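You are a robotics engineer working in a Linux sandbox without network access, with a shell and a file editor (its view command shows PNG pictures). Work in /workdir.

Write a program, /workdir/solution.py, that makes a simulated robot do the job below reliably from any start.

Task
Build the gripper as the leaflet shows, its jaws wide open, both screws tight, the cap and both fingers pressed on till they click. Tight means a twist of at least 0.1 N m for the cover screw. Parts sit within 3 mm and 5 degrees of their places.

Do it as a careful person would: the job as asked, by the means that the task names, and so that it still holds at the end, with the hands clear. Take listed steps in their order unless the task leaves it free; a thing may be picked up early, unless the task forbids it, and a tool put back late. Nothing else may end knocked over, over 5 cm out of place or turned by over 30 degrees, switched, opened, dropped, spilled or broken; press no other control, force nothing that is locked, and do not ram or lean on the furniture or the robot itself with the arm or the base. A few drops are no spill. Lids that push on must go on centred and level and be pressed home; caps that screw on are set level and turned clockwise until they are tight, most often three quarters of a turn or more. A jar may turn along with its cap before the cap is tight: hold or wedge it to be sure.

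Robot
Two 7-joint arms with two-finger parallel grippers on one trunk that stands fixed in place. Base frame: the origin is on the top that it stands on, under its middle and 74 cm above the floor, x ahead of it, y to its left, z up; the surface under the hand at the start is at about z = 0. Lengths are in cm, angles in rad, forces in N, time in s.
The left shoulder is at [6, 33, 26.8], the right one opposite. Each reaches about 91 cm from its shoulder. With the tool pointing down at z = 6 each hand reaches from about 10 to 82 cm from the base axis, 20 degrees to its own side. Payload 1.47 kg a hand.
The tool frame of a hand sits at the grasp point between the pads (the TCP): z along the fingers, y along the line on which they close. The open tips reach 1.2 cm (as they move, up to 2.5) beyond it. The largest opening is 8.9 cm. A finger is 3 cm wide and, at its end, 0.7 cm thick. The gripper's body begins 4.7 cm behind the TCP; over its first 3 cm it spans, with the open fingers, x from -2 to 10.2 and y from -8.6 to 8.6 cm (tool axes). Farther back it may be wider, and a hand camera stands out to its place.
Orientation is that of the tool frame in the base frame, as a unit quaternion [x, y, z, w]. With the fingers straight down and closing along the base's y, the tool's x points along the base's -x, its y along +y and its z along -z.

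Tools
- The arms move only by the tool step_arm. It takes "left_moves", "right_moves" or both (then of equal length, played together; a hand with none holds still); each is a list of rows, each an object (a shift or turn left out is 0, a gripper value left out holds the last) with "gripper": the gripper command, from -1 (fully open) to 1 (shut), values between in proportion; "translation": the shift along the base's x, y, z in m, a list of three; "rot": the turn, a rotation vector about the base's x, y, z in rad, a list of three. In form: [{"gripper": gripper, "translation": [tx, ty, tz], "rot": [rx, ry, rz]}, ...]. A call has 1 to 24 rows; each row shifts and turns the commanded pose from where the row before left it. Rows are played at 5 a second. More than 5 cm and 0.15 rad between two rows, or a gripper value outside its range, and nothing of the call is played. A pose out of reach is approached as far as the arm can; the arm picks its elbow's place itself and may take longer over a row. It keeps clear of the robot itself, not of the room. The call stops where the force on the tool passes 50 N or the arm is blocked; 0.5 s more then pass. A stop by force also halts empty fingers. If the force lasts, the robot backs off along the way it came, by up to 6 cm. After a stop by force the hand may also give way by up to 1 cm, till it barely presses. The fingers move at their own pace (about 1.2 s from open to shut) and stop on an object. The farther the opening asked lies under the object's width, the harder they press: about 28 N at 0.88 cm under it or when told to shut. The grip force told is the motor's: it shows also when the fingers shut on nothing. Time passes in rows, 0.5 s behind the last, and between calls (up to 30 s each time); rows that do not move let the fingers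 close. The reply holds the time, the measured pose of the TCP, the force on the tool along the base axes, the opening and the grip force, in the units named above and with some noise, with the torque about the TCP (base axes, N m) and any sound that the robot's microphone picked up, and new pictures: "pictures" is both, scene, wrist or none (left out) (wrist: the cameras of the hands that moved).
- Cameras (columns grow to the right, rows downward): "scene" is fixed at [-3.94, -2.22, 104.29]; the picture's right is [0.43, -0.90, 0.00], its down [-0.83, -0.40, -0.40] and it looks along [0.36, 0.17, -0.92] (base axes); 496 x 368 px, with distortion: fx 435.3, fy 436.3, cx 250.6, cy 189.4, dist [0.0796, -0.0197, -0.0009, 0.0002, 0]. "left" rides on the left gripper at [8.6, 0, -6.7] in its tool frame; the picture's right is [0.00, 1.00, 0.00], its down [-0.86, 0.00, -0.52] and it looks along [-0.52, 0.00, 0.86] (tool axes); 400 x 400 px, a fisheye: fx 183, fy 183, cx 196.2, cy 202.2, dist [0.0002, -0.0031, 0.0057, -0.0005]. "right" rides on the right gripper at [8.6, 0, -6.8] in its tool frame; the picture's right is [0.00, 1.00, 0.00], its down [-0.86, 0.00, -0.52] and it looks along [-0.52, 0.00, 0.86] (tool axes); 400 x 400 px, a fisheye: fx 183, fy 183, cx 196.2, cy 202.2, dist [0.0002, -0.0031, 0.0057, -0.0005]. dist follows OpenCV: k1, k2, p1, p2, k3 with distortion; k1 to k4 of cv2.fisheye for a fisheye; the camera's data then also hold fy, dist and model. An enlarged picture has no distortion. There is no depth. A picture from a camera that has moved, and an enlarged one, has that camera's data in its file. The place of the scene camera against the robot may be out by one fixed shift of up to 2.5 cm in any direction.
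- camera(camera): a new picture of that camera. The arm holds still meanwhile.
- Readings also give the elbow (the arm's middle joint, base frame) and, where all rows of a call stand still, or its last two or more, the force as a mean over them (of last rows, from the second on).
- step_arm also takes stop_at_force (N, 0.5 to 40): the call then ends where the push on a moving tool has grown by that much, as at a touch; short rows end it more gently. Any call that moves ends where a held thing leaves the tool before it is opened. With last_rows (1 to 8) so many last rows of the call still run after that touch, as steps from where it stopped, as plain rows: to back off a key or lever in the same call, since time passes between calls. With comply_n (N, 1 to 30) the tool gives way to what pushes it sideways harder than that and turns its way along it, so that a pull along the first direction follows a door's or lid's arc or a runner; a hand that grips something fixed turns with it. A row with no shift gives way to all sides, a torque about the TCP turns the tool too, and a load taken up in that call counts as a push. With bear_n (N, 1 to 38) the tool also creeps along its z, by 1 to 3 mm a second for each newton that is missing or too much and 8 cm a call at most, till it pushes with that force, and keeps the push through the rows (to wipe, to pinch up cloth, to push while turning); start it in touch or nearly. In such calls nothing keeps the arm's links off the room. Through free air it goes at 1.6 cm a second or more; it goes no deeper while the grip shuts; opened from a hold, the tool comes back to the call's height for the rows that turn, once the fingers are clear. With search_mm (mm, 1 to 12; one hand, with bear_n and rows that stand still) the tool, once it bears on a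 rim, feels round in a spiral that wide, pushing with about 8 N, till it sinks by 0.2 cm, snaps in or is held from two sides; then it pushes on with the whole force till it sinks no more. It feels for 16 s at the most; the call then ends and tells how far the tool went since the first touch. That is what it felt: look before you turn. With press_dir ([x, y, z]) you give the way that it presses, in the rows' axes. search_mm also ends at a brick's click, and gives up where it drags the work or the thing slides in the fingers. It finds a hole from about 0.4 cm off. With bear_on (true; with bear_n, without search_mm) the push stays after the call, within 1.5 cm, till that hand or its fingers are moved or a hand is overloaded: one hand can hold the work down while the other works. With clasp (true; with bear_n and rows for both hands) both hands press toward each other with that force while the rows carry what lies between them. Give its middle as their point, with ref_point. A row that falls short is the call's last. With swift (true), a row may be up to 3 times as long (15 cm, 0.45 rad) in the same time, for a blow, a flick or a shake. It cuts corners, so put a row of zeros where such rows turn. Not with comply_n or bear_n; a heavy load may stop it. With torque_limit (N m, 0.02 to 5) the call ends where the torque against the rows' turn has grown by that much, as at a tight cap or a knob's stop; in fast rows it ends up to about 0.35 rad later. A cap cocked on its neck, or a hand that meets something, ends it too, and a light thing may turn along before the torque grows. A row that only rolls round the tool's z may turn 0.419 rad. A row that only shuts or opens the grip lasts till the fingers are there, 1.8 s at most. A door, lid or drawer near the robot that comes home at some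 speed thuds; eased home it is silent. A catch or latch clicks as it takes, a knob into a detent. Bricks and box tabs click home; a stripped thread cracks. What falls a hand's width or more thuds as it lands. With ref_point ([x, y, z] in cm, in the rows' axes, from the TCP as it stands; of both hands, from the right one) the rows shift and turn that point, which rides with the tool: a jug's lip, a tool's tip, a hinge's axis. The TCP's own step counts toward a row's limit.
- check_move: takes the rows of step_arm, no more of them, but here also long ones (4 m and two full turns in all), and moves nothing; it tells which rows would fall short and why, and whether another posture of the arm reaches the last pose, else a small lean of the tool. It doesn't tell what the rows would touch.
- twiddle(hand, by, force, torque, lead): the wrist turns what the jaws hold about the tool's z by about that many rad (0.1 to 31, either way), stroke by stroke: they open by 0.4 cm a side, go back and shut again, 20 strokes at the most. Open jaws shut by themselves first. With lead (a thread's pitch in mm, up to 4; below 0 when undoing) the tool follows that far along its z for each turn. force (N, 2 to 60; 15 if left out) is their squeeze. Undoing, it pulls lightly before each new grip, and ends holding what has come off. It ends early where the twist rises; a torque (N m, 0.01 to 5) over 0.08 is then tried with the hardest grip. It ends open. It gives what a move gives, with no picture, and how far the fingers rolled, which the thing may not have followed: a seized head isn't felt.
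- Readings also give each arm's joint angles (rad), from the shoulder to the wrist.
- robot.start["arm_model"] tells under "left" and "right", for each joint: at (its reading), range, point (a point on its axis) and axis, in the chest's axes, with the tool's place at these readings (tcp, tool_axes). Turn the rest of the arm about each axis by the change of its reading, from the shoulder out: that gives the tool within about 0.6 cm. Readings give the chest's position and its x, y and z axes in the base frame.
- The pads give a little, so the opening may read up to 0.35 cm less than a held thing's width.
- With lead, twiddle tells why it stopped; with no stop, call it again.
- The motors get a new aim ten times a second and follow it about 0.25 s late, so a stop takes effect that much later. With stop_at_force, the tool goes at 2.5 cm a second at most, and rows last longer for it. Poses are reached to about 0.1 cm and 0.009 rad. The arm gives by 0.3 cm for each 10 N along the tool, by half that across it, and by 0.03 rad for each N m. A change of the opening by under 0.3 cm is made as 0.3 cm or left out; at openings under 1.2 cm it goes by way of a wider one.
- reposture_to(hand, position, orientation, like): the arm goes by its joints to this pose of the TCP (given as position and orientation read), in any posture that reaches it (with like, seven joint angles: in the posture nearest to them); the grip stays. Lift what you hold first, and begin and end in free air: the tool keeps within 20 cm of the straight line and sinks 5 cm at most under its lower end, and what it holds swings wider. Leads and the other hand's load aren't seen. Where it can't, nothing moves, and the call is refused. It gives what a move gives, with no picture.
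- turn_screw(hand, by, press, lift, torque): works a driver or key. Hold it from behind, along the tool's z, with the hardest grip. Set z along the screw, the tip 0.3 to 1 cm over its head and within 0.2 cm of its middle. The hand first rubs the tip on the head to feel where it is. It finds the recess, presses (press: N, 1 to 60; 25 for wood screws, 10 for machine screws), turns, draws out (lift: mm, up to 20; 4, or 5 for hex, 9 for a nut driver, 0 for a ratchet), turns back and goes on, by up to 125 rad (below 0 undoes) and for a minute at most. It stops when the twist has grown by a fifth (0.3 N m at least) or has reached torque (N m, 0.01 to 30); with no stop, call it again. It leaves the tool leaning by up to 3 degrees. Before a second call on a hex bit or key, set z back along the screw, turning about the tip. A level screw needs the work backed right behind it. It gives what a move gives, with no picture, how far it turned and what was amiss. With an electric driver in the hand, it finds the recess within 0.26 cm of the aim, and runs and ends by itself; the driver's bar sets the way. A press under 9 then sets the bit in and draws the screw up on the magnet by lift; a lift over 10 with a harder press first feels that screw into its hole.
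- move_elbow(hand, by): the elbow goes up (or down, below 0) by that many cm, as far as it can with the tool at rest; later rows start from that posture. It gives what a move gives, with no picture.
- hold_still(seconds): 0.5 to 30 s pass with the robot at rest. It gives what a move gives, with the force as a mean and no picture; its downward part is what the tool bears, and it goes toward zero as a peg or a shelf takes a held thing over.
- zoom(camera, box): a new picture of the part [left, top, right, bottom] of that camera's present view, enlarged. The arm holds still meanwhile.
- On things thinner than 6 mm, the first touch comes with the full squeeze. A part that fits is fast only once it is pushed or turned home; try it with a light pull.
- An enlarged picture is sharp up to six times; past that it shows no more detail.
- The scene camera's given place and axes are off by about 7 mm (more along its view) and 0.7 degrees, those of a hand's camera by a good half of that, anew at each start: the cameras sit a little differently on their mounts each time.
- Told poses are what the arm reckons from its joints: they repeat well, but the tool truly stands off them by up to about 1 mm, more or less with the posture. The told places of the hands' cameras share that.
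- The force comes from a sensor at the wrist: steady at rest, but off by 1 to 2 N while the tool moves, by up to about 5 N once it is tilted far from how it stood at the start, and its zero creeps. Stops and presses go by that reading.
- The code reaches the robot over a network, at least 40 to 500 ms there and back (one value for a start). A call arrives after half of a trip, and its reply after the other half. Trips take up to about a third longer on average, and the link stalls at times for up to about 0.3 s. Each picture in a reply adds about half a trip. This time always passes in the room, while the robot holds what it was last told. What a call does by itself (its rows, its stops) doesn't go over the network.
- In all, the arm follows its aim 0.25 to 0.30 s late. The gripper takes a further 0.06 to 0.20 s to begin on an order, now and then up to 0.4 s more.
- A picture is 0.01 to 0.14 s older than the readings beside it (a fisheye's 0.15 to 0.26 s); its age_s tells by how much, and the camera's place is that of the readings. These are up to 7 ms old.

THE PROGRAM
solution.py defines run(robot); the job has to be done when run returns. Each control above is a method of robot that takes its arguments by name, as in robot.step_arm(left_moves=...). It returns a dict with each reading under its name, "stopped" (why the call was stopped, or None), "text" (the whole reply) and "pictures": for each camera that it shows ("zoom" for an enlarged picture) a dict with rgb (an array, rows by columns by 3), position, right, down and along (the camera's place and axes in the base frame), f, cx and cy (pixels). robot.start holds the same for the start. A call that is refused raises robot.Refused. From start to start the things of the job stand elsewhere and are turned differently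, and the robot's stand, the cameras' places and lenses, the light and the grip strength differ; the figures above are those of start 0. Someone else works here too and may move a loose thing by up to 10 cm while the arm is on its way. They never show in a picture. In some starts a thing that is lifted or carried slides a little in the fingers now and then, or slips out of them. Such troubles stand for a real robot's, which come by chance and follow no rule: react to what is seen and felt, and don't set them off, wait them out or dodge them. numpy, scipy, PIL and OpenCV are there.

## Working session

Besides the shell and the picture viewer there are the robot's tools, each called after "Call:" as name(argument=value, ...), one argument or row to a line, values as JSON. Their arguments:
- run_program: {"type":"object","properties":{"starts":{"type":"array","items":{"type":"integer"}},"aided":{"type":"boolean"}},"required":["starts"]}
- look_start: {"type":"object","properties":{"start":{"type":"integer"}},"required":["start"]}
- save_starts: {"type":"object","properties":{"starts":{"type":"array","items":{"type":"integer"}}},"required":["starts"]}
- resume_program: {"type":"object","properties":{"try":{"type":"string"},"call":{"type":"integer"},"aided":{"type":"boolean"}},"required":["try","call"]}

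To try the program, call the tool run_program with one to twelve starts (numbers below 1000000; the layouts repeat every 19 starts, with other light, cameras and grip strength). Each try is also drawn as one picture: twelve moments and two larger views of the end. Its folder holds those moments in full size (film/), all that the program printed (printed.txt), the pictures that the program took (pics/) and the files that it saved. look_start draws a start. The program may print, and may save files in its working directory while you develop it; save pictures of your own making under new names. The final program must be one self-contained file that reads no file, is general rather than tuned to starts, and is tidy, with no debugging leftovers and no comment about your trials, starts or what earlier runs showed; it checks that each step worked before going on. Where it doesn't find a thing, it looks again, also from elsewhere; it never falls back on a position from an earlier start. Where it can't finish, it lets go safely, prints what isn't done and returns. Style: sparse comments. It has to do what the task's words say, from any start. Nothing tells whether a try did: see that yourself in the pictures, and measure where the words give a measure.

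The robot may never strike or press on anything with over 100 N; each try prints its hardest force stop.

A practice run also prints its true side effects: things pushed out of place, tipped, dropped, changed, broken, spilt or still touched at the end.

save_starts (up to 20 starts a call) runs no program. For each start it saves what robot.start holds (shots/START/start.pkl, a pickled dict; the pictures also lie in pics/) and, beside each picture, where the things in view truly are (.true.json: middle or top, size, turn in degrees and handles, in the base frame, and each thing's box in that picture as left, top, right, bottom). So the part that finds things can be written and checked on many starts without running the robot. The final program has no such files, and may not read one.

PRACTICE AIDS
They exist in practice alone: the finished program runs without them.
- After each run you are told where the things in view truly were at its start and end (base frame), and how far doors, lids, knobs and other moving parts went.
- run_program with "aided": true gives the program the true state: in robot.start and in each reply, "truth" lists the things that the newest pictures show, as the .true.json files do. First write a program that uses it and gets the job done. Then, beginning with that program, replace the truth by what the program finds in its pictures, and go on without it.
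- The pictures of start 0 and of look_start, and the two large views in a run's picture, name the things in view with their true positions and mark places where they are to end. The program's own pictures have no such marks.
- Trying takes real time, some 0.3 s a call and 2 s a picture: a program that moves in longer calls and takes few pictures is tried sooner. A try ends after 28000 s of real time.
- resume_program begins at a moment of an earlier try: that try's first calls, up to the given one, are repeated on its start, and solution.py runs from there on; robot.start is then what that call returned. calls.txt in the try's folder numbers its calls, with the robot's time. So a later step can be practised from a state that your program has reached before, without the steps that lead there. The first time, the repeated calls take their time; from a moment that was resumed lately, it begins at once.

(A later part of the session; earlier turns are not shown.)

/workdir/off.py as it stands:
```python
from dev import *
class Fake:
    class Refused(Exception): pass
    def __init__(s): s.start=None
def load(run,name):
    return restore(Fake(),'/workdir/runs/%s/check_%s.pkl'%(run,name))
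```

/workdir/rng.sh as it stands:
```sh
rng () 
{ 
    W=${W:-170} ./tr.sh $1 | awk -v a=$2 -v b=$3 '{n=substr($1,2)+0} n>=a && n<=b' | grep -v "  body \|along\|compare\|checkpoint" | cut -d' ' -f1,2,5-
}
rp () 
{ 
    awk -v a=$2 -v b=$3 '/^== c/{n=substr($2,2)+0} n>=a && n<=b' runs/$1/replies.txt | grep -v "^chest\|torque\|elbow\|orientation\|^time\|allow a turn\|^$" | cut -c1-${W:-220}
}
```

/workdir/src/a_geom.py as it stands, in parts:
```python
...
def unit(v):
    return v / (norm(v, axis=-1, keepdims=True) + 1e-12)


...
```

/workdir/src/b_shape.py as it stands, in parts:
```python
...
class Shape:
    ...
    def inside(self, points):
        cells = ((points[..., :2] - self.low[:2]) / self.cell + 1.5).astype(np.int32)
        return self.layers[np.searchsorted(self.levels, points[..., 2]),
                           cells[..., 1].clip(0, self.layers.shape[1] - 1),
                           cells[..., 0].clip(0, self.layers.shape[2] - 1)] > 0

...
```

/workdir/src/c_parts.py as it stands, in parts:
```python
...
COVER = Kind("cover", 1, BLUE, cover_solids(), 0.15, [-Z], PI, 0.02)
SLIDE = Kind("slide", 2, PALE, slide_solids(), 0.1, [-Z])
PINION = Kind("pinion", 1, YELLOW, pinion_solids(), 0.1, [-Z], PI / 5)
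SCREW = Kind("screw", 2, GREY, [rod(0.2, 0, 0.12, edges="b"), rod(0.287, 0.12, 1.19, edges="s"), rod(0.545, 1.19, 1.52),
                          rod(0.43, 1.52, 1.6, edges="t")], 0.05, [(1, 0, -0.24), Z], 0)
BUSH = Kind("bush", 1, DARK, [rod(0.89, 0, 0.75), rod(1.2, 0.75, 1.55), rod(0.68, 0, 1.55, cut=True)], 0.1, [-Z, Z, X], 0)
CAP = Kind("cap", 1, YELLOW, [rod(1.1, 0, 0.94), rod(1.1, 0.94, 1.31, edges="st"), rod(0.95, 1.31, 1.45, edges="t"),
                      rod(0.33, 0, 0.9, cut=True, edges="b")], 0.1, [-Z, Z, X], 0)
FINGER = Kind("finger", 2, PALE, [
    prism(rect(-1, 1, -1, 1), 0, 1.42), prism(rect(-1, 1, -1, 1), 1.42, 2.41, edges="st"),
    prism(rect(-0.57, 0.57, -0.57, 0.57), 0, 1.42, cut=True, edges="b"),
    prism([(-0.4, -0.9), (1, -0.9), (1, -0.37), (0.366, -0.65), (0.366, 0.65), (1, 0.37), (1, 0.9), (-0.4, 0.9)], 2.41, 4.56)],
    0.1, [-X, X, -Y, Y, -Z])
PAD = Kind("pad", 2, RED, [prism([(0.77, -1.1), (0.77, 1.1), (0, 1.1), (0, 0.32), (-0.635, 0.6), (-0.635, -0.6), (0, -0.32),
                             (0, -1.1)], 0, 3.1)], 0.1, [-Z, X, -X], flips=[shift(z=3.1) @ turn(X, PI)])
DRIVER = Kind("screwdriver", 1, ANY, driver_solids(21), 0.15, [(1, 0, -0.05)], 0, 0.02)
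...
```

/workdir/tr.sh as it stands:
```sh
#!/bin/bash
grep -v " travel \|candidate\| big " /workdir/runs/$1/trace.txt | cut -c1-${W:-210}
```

View /workdir/v/a.png

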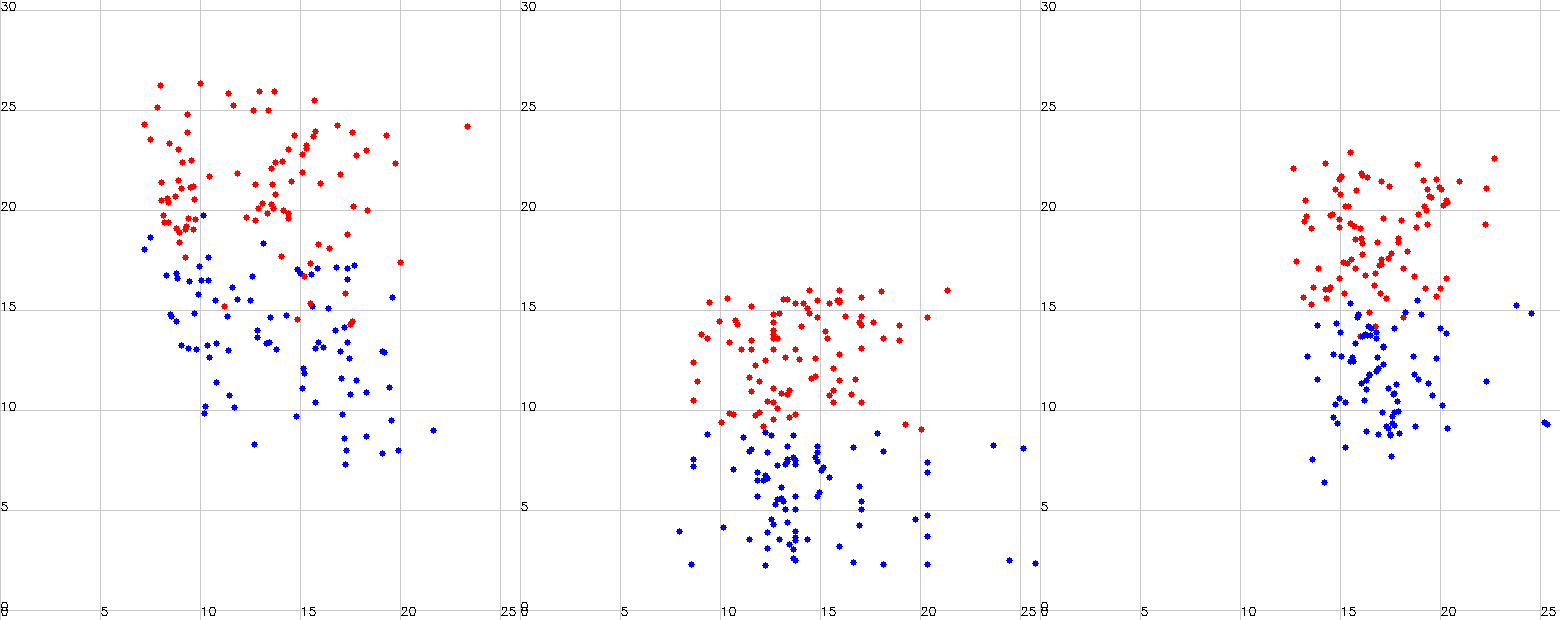

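```bash
cd /workdir; cat runs/02[2-7]_*/trace.txt | grep " inspect " | awk '{k=$7; s=$(NF-1); t=$NF; if (s<0.6) print k, s, t}' | sort | uniq -c | awk '{printf "%s:%s/%s(%s) ", $2,$3,$4,$1} END{print ""}'; echo; cat runs/02[2-7]_*/trace.txt | grep "last look" | awk '{s=$(NF-1); if (s<0.58) print}' | cut -c1-120; echo;  cat runs/02[2-7]_*/trace.txt | grep " verify " | sed 's/body.*//' | awk '{s=$(NF-1); if (s<0.62) print}' | cut -c1-120; echo; cat runs/02[2-7]_*/trace.txt | grep " held " | awk '{s=$(NF-2); if (s<0.58) print}' | cut -c1-120;  echo; cat runs/02[2-7]_*/trace.txt | grep " compare " | awk '{s=$(NF-2); if (s<0.56) print}' | cut -c1-120
```

```text
bush:0.02/0.00(1) finger:0.04/0.00(1) finger:0.06/0.00(1) finger:0.07/0.00(2) finger:0.11/0.16(1) finger:0.13/0.18(1) finger:0.16/0.22(1) finger:0.16/0.39(1) finger:0.18/0.59(1) finger:0.23/0.31(1) finger:0.23/0.56(1) finger:0.24/0.53(1) finger:0.25/0.22(1) finger:0.25/0.47(1) finger:0.25/0.51(1) finger:0.25/0.66(1) finger:0.26/0.37(1) finger:0.26/0.46(1) finger:0.27/0.45(1) finger:0.27/0.85(1) finger:0.28/0.36(1) finger:0.28/0.41(1) finger:0.28/0.88(1) finger:0.29/0.23(1) finger:0.29/0.35(1) finger:0.30/0.22(1) finger:0.30/0.52(1) finger:0.32/0.20(1) finger:0.33/0.21(1) finger:0.33/0.27(1) finger:0.35/0.29(1) finger:0.37/0.21(1) finger:0.39/0.37(1) finger:0.40/0.48(1) pinion:0.02/0.00(1) screw:0.01/0.00(1) screw:0.01/1.00(1) screw:0.24/0.28(1) screw:0.25/0.96(1) screw:0.37/0.79(1) screw:0.37/0.85(1) screw:0.39/1.00(1) screw:0.49/0.67(2) screw:0.49/0.97(3) screw:0.52/0.70(1) screw:0.53/0.69(1) screw:0.54/0.69(1) screw:0.56/0.68(1) screw:0.56/0.71(1) screw:0.57/0.41(1) screw:0.57/0.67(1) screw:0.57/0.99(2) screw:0.58/0.39(1) screw:0.58/0.43(1) screw:0.58/0.68(1) screw:0.58/0.71(2) screw:0.59/0.67(1) screw:0.59/0.69(1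) slide:0.14/0.43(1) slide:0.38/0.93(1) 

c311 v102 t514 cpu54 last look [-0.02 -0.01 -0.   -0.01  0.01 -0.24] 0.55 9.86
c134 v54 t223 cpu39 last look [-0.   -0.13 -0.01  0.01 -0.06  0.33] 0.10 62.71
c209 v75 t345 cpu52 last look [-0.01  0.01  0.    0.03  0.15 -0.06] 0.57 51.41
c284 v99 t469 cpu61 last look [ 0.01 -0.04 -0.   -0.01  0.    0.13] 0.53 9.86
c323 v111 t529 cpu68 last look [-0.02 -0.    0.    0.01 -0.   -0.21] 0.44 8.71
c333 v115 t546 cpu73 last look [-0.05  0.01 -0.    0.01  0.   -0.95] 0.45 10.06
c343 v119 t564 cpu79 last look [ 0.04 -0.06 -0.    0.    0.   -0.88] 0.44 8.76
c353 v123 t584 cpu87 last look [-0.02  0.   -0.    0.01 -0.   -0.47] 0.44 10.06
c363 v127 t602 cpu93 last look [-0.02  0.03  0.    0.01 -0.01  0.18] 0.54 9.41
c257 v90 t491 cpu57 last look [ 0.01  0.   -0.01 -0.03 -0.   -0.2 ] 0.54 8.66
c400 v122 t676 cpu77 last look [-0.03 -0.01 -0.    0.    0.   -0.15] 0.48 8.41
c413 v126 t702 cpu87 last look [-0.03  0.04  0.    0.   -0.    0.06] 0.51 8.76
c364 v135 t525 cpu66 last look [-0.03  0.05 -0.    0.   -0.02  0.59] 0.42 8.56
c328 v105 t611 cpu66 last look [-0.02  0.    0.   -0.02  0.01  0.41] 0.52 8.61

c905 v256 t1716 cpu160 verify finger [-0.01 -0.05  0.11 -0.06  0.03  0.16] 0.61 0.61 

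c814 v226 t1400 cpu110 held 1 [-0.33  0.05 -0.33  1.11 -5.51  1.35] 0.57 25.71 36
c375 v128 t622 cpu94 held 1 [ 0.04  0.01 -0.02 -0.06 -0.74 -0.22] 0.55 6.76 36

c404 v124 t597 cpu12 compare [-0.01 -0.1  -0.21 -0.12  1.39  0.02] 0.54 0.48 45.53
c407 v126 t600 cpu12 compare [-0.3   0.04  0.17  0.1   2.96 -0.02] 0.52 0.39 30.81
c412 v128 t606 cpu13 compare [ 0.03  0.05 -0.06  0.14  2.24 -0.03] 0.47 0.35 31.13
c418 v130 t669 cpu13 compare [-0.07 -0.22 -0.59 -0.46 -6.58  0.05] 0.54 0.42 28.81
c421 v132 t672 cpu14 compare [-0.02 -0.01  0.57 -0.13 -4.45  0.01] 0.50 0.44 33.21
c629 v196 t1271 cpu39 compare [-0.37  0.05  0.29 -0.26 -2.16  0.02] 0.53 0.42 45.05
c542 v165 t908 cpu21 compare [-0.69  0.1  -0.08 -0.29 -2.17 -0.04] 0.55 0.55 5.69
c606 v178 t1114 cpu122 compare [ 0.18  0.04  0.03 -0.18  0.57  0.01] 0.55 0.55 13.45
c950 v279 t1632 cpu137 compare [-0.02 -0.02  0.08 -0.02 -0.74  0.07] 0.54 0.54 17.11
```

```bash
cd /workdir; grep -B1 " inspect .*screw .* 0.3[0-9] [01]" runs/02[2-7]_*/trace.txt | cut -c1-210; grep -B1 " inspect .*screw .* 0.49 [01]" runs/02[2-7]_*/trace.txt | cut -c1-210; . ./rng.sh; rng 027_start26 780 880 | grep -v "identify\|down \[\|closed"
```

```text
runs/027_start22/trace.txt-c500 v142 t834 cpu94 identify screw 0.31/-0.5 0.31/-0.6 0.23/-2.6 0.34/0.4
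runs/027_start22/trace.txt:c500 v142 t834 cpu94 inspect left screw 3 [ 65.56  25.06   1.01 -86.31 111.35] False [ 65.56  25.06   1.01 -86.31 111.35] low -0.06 0.37 0.79
--
runs/027_start22/trace.txt-c524 v147 t872 cpu96 identify screw 0.21/-3.3 0.29/-1.1 0.18/-3.8 0.38/1.3
runs/027_start22/trace.txt:c524 v147 t872 cpu96 inspect left screw 3 [ 65.91  24.59   0.38 -82.01 110.34] False [ 65.91  24.59   0.38 -82.01 110.34] low -0.66 0.37 0.85
--
runs/027_start22/trace.txt-c568 v174 t915 cpu100 identify screw 0.19/-3.9 0.24/-1.7 0.37/0.6 0.36/0.4
runs/027_start22/trace.txt:c568 v174 t915 cpu100 inspect left screw 3 [ 34.1   25.01   2.5   -1.63 168.26] False [ 34.1   25.01   2.5   -1.63 168.26] low 0.85 0.39 1.00
--
runs/027_start24/trace.txt-c441 v155 t643 cpu77 identify screw 0.65/9.1 0.66/9.2 0.28/-1.0 0.63/8.2
runs/027_start24/trace.txt:c441 v155 t643 cpu77 inspect left screw 3 [ 42.66  10.03   0.35 107.92  76.  ] True [ 42.66  10.03   0.36 131.16  76.46] low 0.11 0.65 0.65
--
runs/027_start28/trace.txt-c340 v104 t513 cpu56 identify screw 0.68/8.5 0.69/8.5 0.33/0.0 0.69/8.5
runs/027_start28/trace.txt:c340 v104 t513 cpu56 inspect left screw 3 [ 27.12  -1.16   0.35 177.86  74.8 ] True [  27.14   -1.14    0.36 -173.59   76.48] low 0.11 0.68 0.69
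runs/026_start3/trace.txt-c304 v101 t513 cpu72 identify screw 0.46/3.7 0.51/4.8 0.29/-0.9 0.51/4.8
runs/026_start3/trace.txt:c304 v101 t513 cpu72 inspect left screw 3 [ 18.53 -37.93   0.23  41.58  75.85] True [ 18.53 -37.93   0.25  63.35  76.48] low 0.00 0.49 0.97
--
runs/026_start3/trace.txt-c358 v107 t619 cpu96 identify screw 0.48/4.0 0.50/4.7 0.28/-1.2 0.41/2.4
runs/026_start3/trace.txt:c358 v107 t619 cpu96 inspect left screw 3 [ 18.53 -37.95   0.2   45.39  75.87] True [ 18.53 -37.96   0.22  63.41  76.49] low -0.03 0.49 0.97
--
runs/026_start3/trace.txt-c415 v113 t725 cpu125 identify screw 0.46/3.6 0.50/4.6 0.30/-0.6 0.50/4.7
runs/026_start3/trace.txt:c415 v113 t725 cpu125 inspect left screw 3 [ 18.52 -37.94   0.24  65.47  75.9 ] True [ 18.52 -37.94   0.26  63.21  76.49] low 0.01 0.49 0.97
--
runs/027_start15/trace.txt-c340 v118 t556 cpu75 identify screw 0.43/2.8 0.50/4.8 0.27/-1.6 0.49/4.5
runs/027_start15/trace.txt:c340 v118 t556 cpu75 inspect right screw 3 [ 42.9  -36.89   0.18  80.31  74.72] True [ 42.89 -36.91   0.21  66.02  76.44] low -0.04 0.49 0.67
--
runs/027_start15/trace.txt-c360 v126 t594 cpu89 identify screw 0.50/4.7 0.51/4.9 0.26/-1.6 0.42/2.6
runs/027_start15/trace.txt:c360 v126 t594 cpu89 inspect right screw 3 [ 42.89 -36.91   0.18  55.07  74.75] True [ 42.88 -36.92   0.21  65.8   76.43] low -0.04 0.49 0.67
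c780 v217   reply step_arm {'stopped': "stopped in row 17 (left hand): touch", 'heard': 'snap'}
c780 v217   press 28 [ 0.02 -0.14  0.  ] [-0.9 -0.1  0.8] snap
c788 v220 inspect left finger 3 [  21.66    8.35    0.99 -112.83   89.4 ] True [ 21.66   8.34   1.02 -90.57  89.92] low 0.02 0.75 0.86
c788 v220 pick left finger cost 0.83 grasp [  1.92  -0.     1.6  180.    90.  ] tool [ 23.     9.21   2.94  32.94 179.85]
c793 v221 last look [ 0.03 -0.   -0.01  0.06 -0.12 -0.06] 0.79 33.71
c806 v222 held 1 [ 0.23 -0.08 -0.04  0.51 -0.02 -0.13] 0.77 27.81 1
c811 v222 RETRY the finger had to be laid down first
c818 v225 inspect left finger 3 [34.27 21.12  1.01  2.68 89.94] True [34.27 21.12  1.01  1.3  89.98] low 0.01 0.71 0.85
c818 v225 pick left finger cost 0.79 grasp [ 1.92 -0.    1.6  28.88 90.  ] tool [ 32.67  21.11   2.93   0.48 179.98]
c821 v226 last look [-0.02  0.    0.02  0.04  0.11  0.17] 0.81 33.21
c831 v227 held 1 [ 0.02  0.16  0.01  0.01  0.41 -0.31] 0.77 27.81 1
c836 v227 RETRY the finger had to be laid down first
c845 v230 inspect left finger 3 [20.3   7.2   0.99 50.18 89.75] True [20.31  7.21  1.   30.78 89.92] low 0.00 0.77 0.97
c845 v230 pick left finger cost 1.31 grasp [  2.26  -0.     2.07 180.   105.  ] tool [  18.24    7.2     3.26 -179.87  165.08]
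c848 v231 last look [-0.01  0.    0.02 -0.    0.13 -0.09] 0.84 33.01
c856 v232 held 1 [ 0.06  0.1  -0.02 -0.46  0.15 -0.4 ] 0.76 26.51 1
c861 v232 RETRY the finger had to be laid down first
c869 v235 inspect left finger 3 [22.04 21.47  1.02 26.81 89.98] True [22.04 21.47  1.02 25.9  89.99] low 0.02 0.78 0.78
c869 v235 pick left finger cost 3.17 grasp [  2.16  -0.     4.62  -0.   150.  ] tool [ 22.04  16.85   3.18  89.96 120.01]
c873 v236 last look [-0.03 -0.02  0.01 -0.05 -0.01 -0.13] 0.78 26.81
```

```bash
cd /workdir; for f in runs/0*/trace.txt; do d=$(dirname $f); grep "RETRY a thing left\|RETRY.*shifted\|RETRY.*slipped" $f | while read l; do n=$(echo $l | cut -d' ' -f1 | tr -d c); p=$(grep " pick " $f | awk -v n=$n '{k=substr($1,2)+0} k<=n {x=$1" "$6" "$7" "$(NF-4)" "$(NF-3)} END{print x}'); pos=$(awk -v n=$n '/^== c/{k=substr($2,2)+0; if(k==n) nm=$3} k==n && /_position|left the tool/{printf "%s ", substr($0,1,42)} END{print nm}' $d/replies.txt); echo "$(basename $d) c$n [$p] $pos"; done; done 2>/dev/null | cut -c1-230
```

```text
014_start0 c217 [c204 right cover 35.36 -13.54] left_position: [25.76, 58.16, 41.98] right_position: [34.89, -2.61, 17.37] stopped (right hand): the held thing left  reposture_to
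019_start0 c650 [c618 left finger 30.98 22.59] left_position: [25.98, 58.04, 42.0] right_position: [38.27, 0.24, 25.1] stopped (right hand): the held thing left  reposture_to
021_start0 c595 [c584 left screwdriver 44.84 -13.5] left_position: [45.48, -12.33, 17.14] right_position: [25.93, -58.16, 42.01] stopped (left hand): the held thing left t reposture_to
026_start11 c231 [c218 right cover 35.32 -18.37] left_position: [32.2, 65.91, 45.01] right_position: [32.17, 8.03, 14.66] stopped (right hand): the held thing left  reposture_to
027_start22 c231 [c219 right cover 30.3 -18.54] left_position: [32.11, 65.9, 44.99] right_position: [28.58, 5.35, 19.76] stopped (right hand): the held thing left  reposture_to
027_start22 c311 [c250 left cover 39.82 6.27] left_position: [40.09, 2.49, 3.87] right_position: [32.13, -65.99, 44.98] step_arm
027_start22 c1115 [c1103 right finger 18.78 -1.7] left_position: [32.13, 65.89, 45.03] right_position: [32.76, 26.49, 32.04] stopped (right hand): the held thing left  reposture_to
027_start28 c691 [c680 left bush 13.36 -14.28] left_position: [24.14, -6.21, 17.5] right_position: [32.11, -65.94, 45.01] stopped (left hand): the held thing left t reposture_to
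027_start28 c895 [c882 left finger 44.89 5.05] left_position: [44.95, 5.06, 9.29] right_position: [32.2, -65.77, 44.98] stopped in row 4 (left hand): the held thi step_arm
027_start28 c920 [c907 left finger 20.48 32.21] left_position: [20.38, 32.23, 9.66] right_position: [32.22, -65.76, 44.97] stopped in row 4 (left hand): the held thi step_arm
```

```bash
cd /workdir; . ./rng.sh; W=200; awk '{n=substr($1,2)+0} n>=410 && n<=640' runs/027_start22/trace.txt | grep -v "  body \|along\|compare\|identify\|NO POSE" | cut -d' ' -f1,2,5- | cut -c1-170 | head -50
```

```text
c413 v126 last look [-0.03  0.04  0.    0.   -0.    0.06] 0.51 8.76
c415 v126 down [-0.01  0.01  0.01  0.09  0.23  0.19] [-0.1  0.1  0.6]
c417 v126 closed right screw gap 1.08 width 1.09 [0.  0.1 0.5]
c426 v126 refused right [ 0.56 -0.17  0.03  2.56  2.04  0.05 -0.77] glided [ 0.02  0.   -0.02 -0.01  0.03 -0.   -0.03]
c433 v127 held 1 [ 0.03  0.14 -0.09 -1.08  7.42 -0.09] 0.59 7.56 36
c438 v127 RETRY the screw had to be laid down first
c438 v127 checkpoint screw_438
c452 v130 inspect left screw 3 [39.96  2.    0.15 89.15 75.58] True [39.96  1.99  0.17 90.39 76.42] low -0.09 0.63 0.64
c452 v130 pick left screw cost 4.31 grasp [ -1.83   0.     2.99  -0.   105.  ] tool [ 39.95   4.47   2.65  90.39 178.58]
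c457 v131 last look [ 0.   -0.06  0.    0.01  0.   -0.24] 0.66 9.81
c459 v131 down [ 0.02  0.01 -0.01  0.2  -0.08  0.26] [-0.5 -0.9  0.9]
c461 v131 closed left screw gap 1.04 width 1.09 [-0.6 -0.9  0.8]
c470 v131 refused left [-0.02 -0.04  0.12  2.46 -1.51 -0.69  1.02] glided [ 0.21  0.   -0.21 -0.   -0.01  0.    0.  ]
c473 v132 held 1 [-0.1   0.11  0.04 -0.36  3.68 -0.51] 0.81 6.91 1
c483 v137   reply step_arm {'stopped': "stopped in row 8 (left hand): touch"}
c483 v137   descent left -0.00 [-0.01 -0.06  0.   -0.44 -0.06 -0.  ] [-1.3 -2.   0.8]
c488 v139 verify screw [ 0.04 -0.01 -0.07  0.36  0.48  0.  ] 0.79 0.74 body [28.77  5.07  0.07 89.65  0.14]
c489 v139 checkpoint screw_489
c500 v142 inspect left screw 3 [ 65.56  25.06   1.01 -86.31 111.35] False [ 65.56  25.06   1.01 -86.31 111.35] low -0.06 0.37 0.79
c524 v147 inspect left screw 3 [ 65.91  24.59   0.38 -82.01 110.34] False [ 65.91  24.59   0.38 -82.01 110.34] low -0.66 0.37 0.85
c561 v171 candidate screw [34.2  25.74  1.33] 0.45
c561 v171 candidate screw [ 35.9  -13.07   1.2 ] 0.35
c561 v171 candidate screw [39.92 45.94  1.25] 0.33
c561 v171 candidate screw [42.95 23.3   0.4 ] 0.22
c561 v171 candidate screw [ 44.28 -33.06   0.44] 0.19
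c561 v171 candidate screw [ 44.41 -10.01   0.32] 0.17
c568 v174 inspect left screw 3 [ 34.1   25.01   2.5   -1.63 168.26] False [ 34.1   25.01   2.5   -1.63 168.26] low 0.85 0.39 1.00
c579 v177 inspect right screw 3 [  36.51  -12.52    1.07 -132.87   75.29] True [  36.52  -12.51    1.08 -131.54   76.45] low 0.83 0.65 0.95
c579 v177 pick right screw cost 5.62 grasp [ -1.79   0.     3.22  -0.   105.  ] tool [  34.72  -14.54    3.58 -131.54  178.55]
c584 v178 last look [ 0.01 -0.01 -0.01 -0.    0.01  0.54] 0.73 9.76
c586 v178   reply step_arm {'stopped': "stopped in row 12 (right hand): touch"}
c586 v178 down [ 0.    0.    0.19 -0.1   0.14  0.18] [-0.5 -0.6  1.7]
c588 v178 closed right screw gap 1.04 width 1.09 [ 0.3 -0.2  1. ]
c596 v178 refused right [ 0.13  0.16  0.17  2.61 -1.01 -0.58  0.98] glided [-0.07  0.    0.07  0.01  0.02  0.   -0.03]
c599 v179 held 1 [-0.09  0.03 -0.02 -0.09  2.4  -0.02] 0.79 6.46 1
c609 v184   descent left -0.07 [-0.01  0.01  0.07  0.22 -0.16  0.  ] [ 0.4 -1.7 -0.1]
c614 v186 verify screw [-0.03  0.02 -0.13 -0.45 -0.57  0.  ] 0.72 0.68 body [28.96  4.94  0.04 89.32  0.07]
c615 v186 checkpoint tightening_615
c626 v189 inspect right screwdriver 3 [ 39.2  -31.91   1.43 170.57  86.71] True [ 39.2  -31.92   1.5   89.53  87.06] low 0.71 0.73 1.00
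c639 v192 inspect left screwdriver 3 [ 39.   -31.79   1.28   8.96  86.78] True [ 38.99 -31.8    1.34  89.15  87.07] low 0.55 0.69 1.00
c639 v192 pick left screwdriver cost 1.79 grasp [-1.79  0.   14.4  -0.   90.  ] tool [ 39.21 -17.51   3.86 -90.85 177.07]
```

```bash
cd /workdir; cat > t20.py <<'E'
from off import *
for kind in (SLIDE,PINION,COVER,SCREW,BUSH,CAP,FINGER,PAD,DRIVER):
    sh=kind.shape; P=np.random.default_rng(0).uniform(sh.low,sh.high,(300000,3)); com=P[sh.inside(P)].mean(0)
    D=unit(np.random.default_rng(1).normal(size=(1500,3))); H=sh.hull-com
    step=0.05
    for it in range(400):
        h=D@H.T; i=h.argmax(1); g=H[i]-D*h.max(1)[:,None]; D=unit(D-step*unit(g)*(1 if it<200 else 0.1))
    out=[]
    for d in D:
        if not kind.period: d=np.array([np.hypot(*d[:2]),0,d[2]])
        elif kind.period<1: d=np.array([np.hypot(*d[:2]),0,d[2]])
        for o in out:
            if o[0]@d>0.99: o[1]+=1; break
        else: out.append([d,1])
    print(kind.name,com.round(2),[(tuple(o[0].round(2).tolist()),round(o[1]/15)) for o in sorted(out,key=lambda o:-o[1]) if o[1]>20])
E
python3 t20.py
```

```text
slide [ 1.15 -0.62  0.76] [((-0.0, -0.0, -1.0), 37), ((0.0, -0.78, 0.62), 18), ((0.46, 0.66, 0.59), 14), ((-1.0, -0.0, 0.0), 13), ((0.58, 0.82, 0.0), 7), ((0.0, -1.0, 0.0), 7), ((0.4, 0.0, 0.92), 4)]
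pinion [-0.    0.    0.79] [((0.89, 0.0, 0.45), 40), ((1.0, 0.0, -0.0), 31), ((0.0, 0.0, -1.0), 28), ((0.0, 0.0, 1.0), 2)]
cover [ 0.01 -0.01  0.4 ] [((0.0, -0.0, -1.0), 48), ((-0.0, -0.0, 1.0), 42), ((-0.0, -1.0, -0.0), 4), ((0.0, 1.0, 0.0), 4)]
screw [-0.   -0.    1.05] [((0.97, 0.0, -0.23), 82), ((0.0, 0.0, 1.0), 17)]
bush [ 0.   -0.    0.98] [((1.0, 0.0, -0.0), 30), ((0.93, 0.0, -0.38), 29), ((0.0, 0.0, 1.0), 27), ((0.0, 0.0, -1.0), 14)]
cap [ 0.   -0.    0.73] [((1.0, 0.0, 0.0), 50), ((0.0, 0.0, 1.0), 26), ((0.0, 0.0, -1.0), 24)]
finger [ 0.06 -0.    2.07] [((1.0, -0.0, -0.0), 24), ((-1.0, 0.0, -0.0), 24), ((0.0, -1.0, -0.0), 22), ((-0.0, 1.0, 0.0), 21), ((0.0, 0.0, -1.0), 6), ((-0.0, -0.0, 1.0), 2)]
pad [ 0.2  -0.    1.55] [((1.0, -0.0, 0.0), 33), ((-1.0, -0.0, 0.0), 17), ((-0.62, -0.79, 0.0), 10), ((-0.62, 0.79, 0.0), 9), ((0.0, 1.0, 0.0), 8), ((0.0, -1.0, 0.0), 8), ((0.0, 0.0, -1.0), 7), ((0.0, 0.0, 1.0), 7)]
screwdriver [ 0.   -0.   15.45] [((1.0, 0.0, -0.07), 100)]
```

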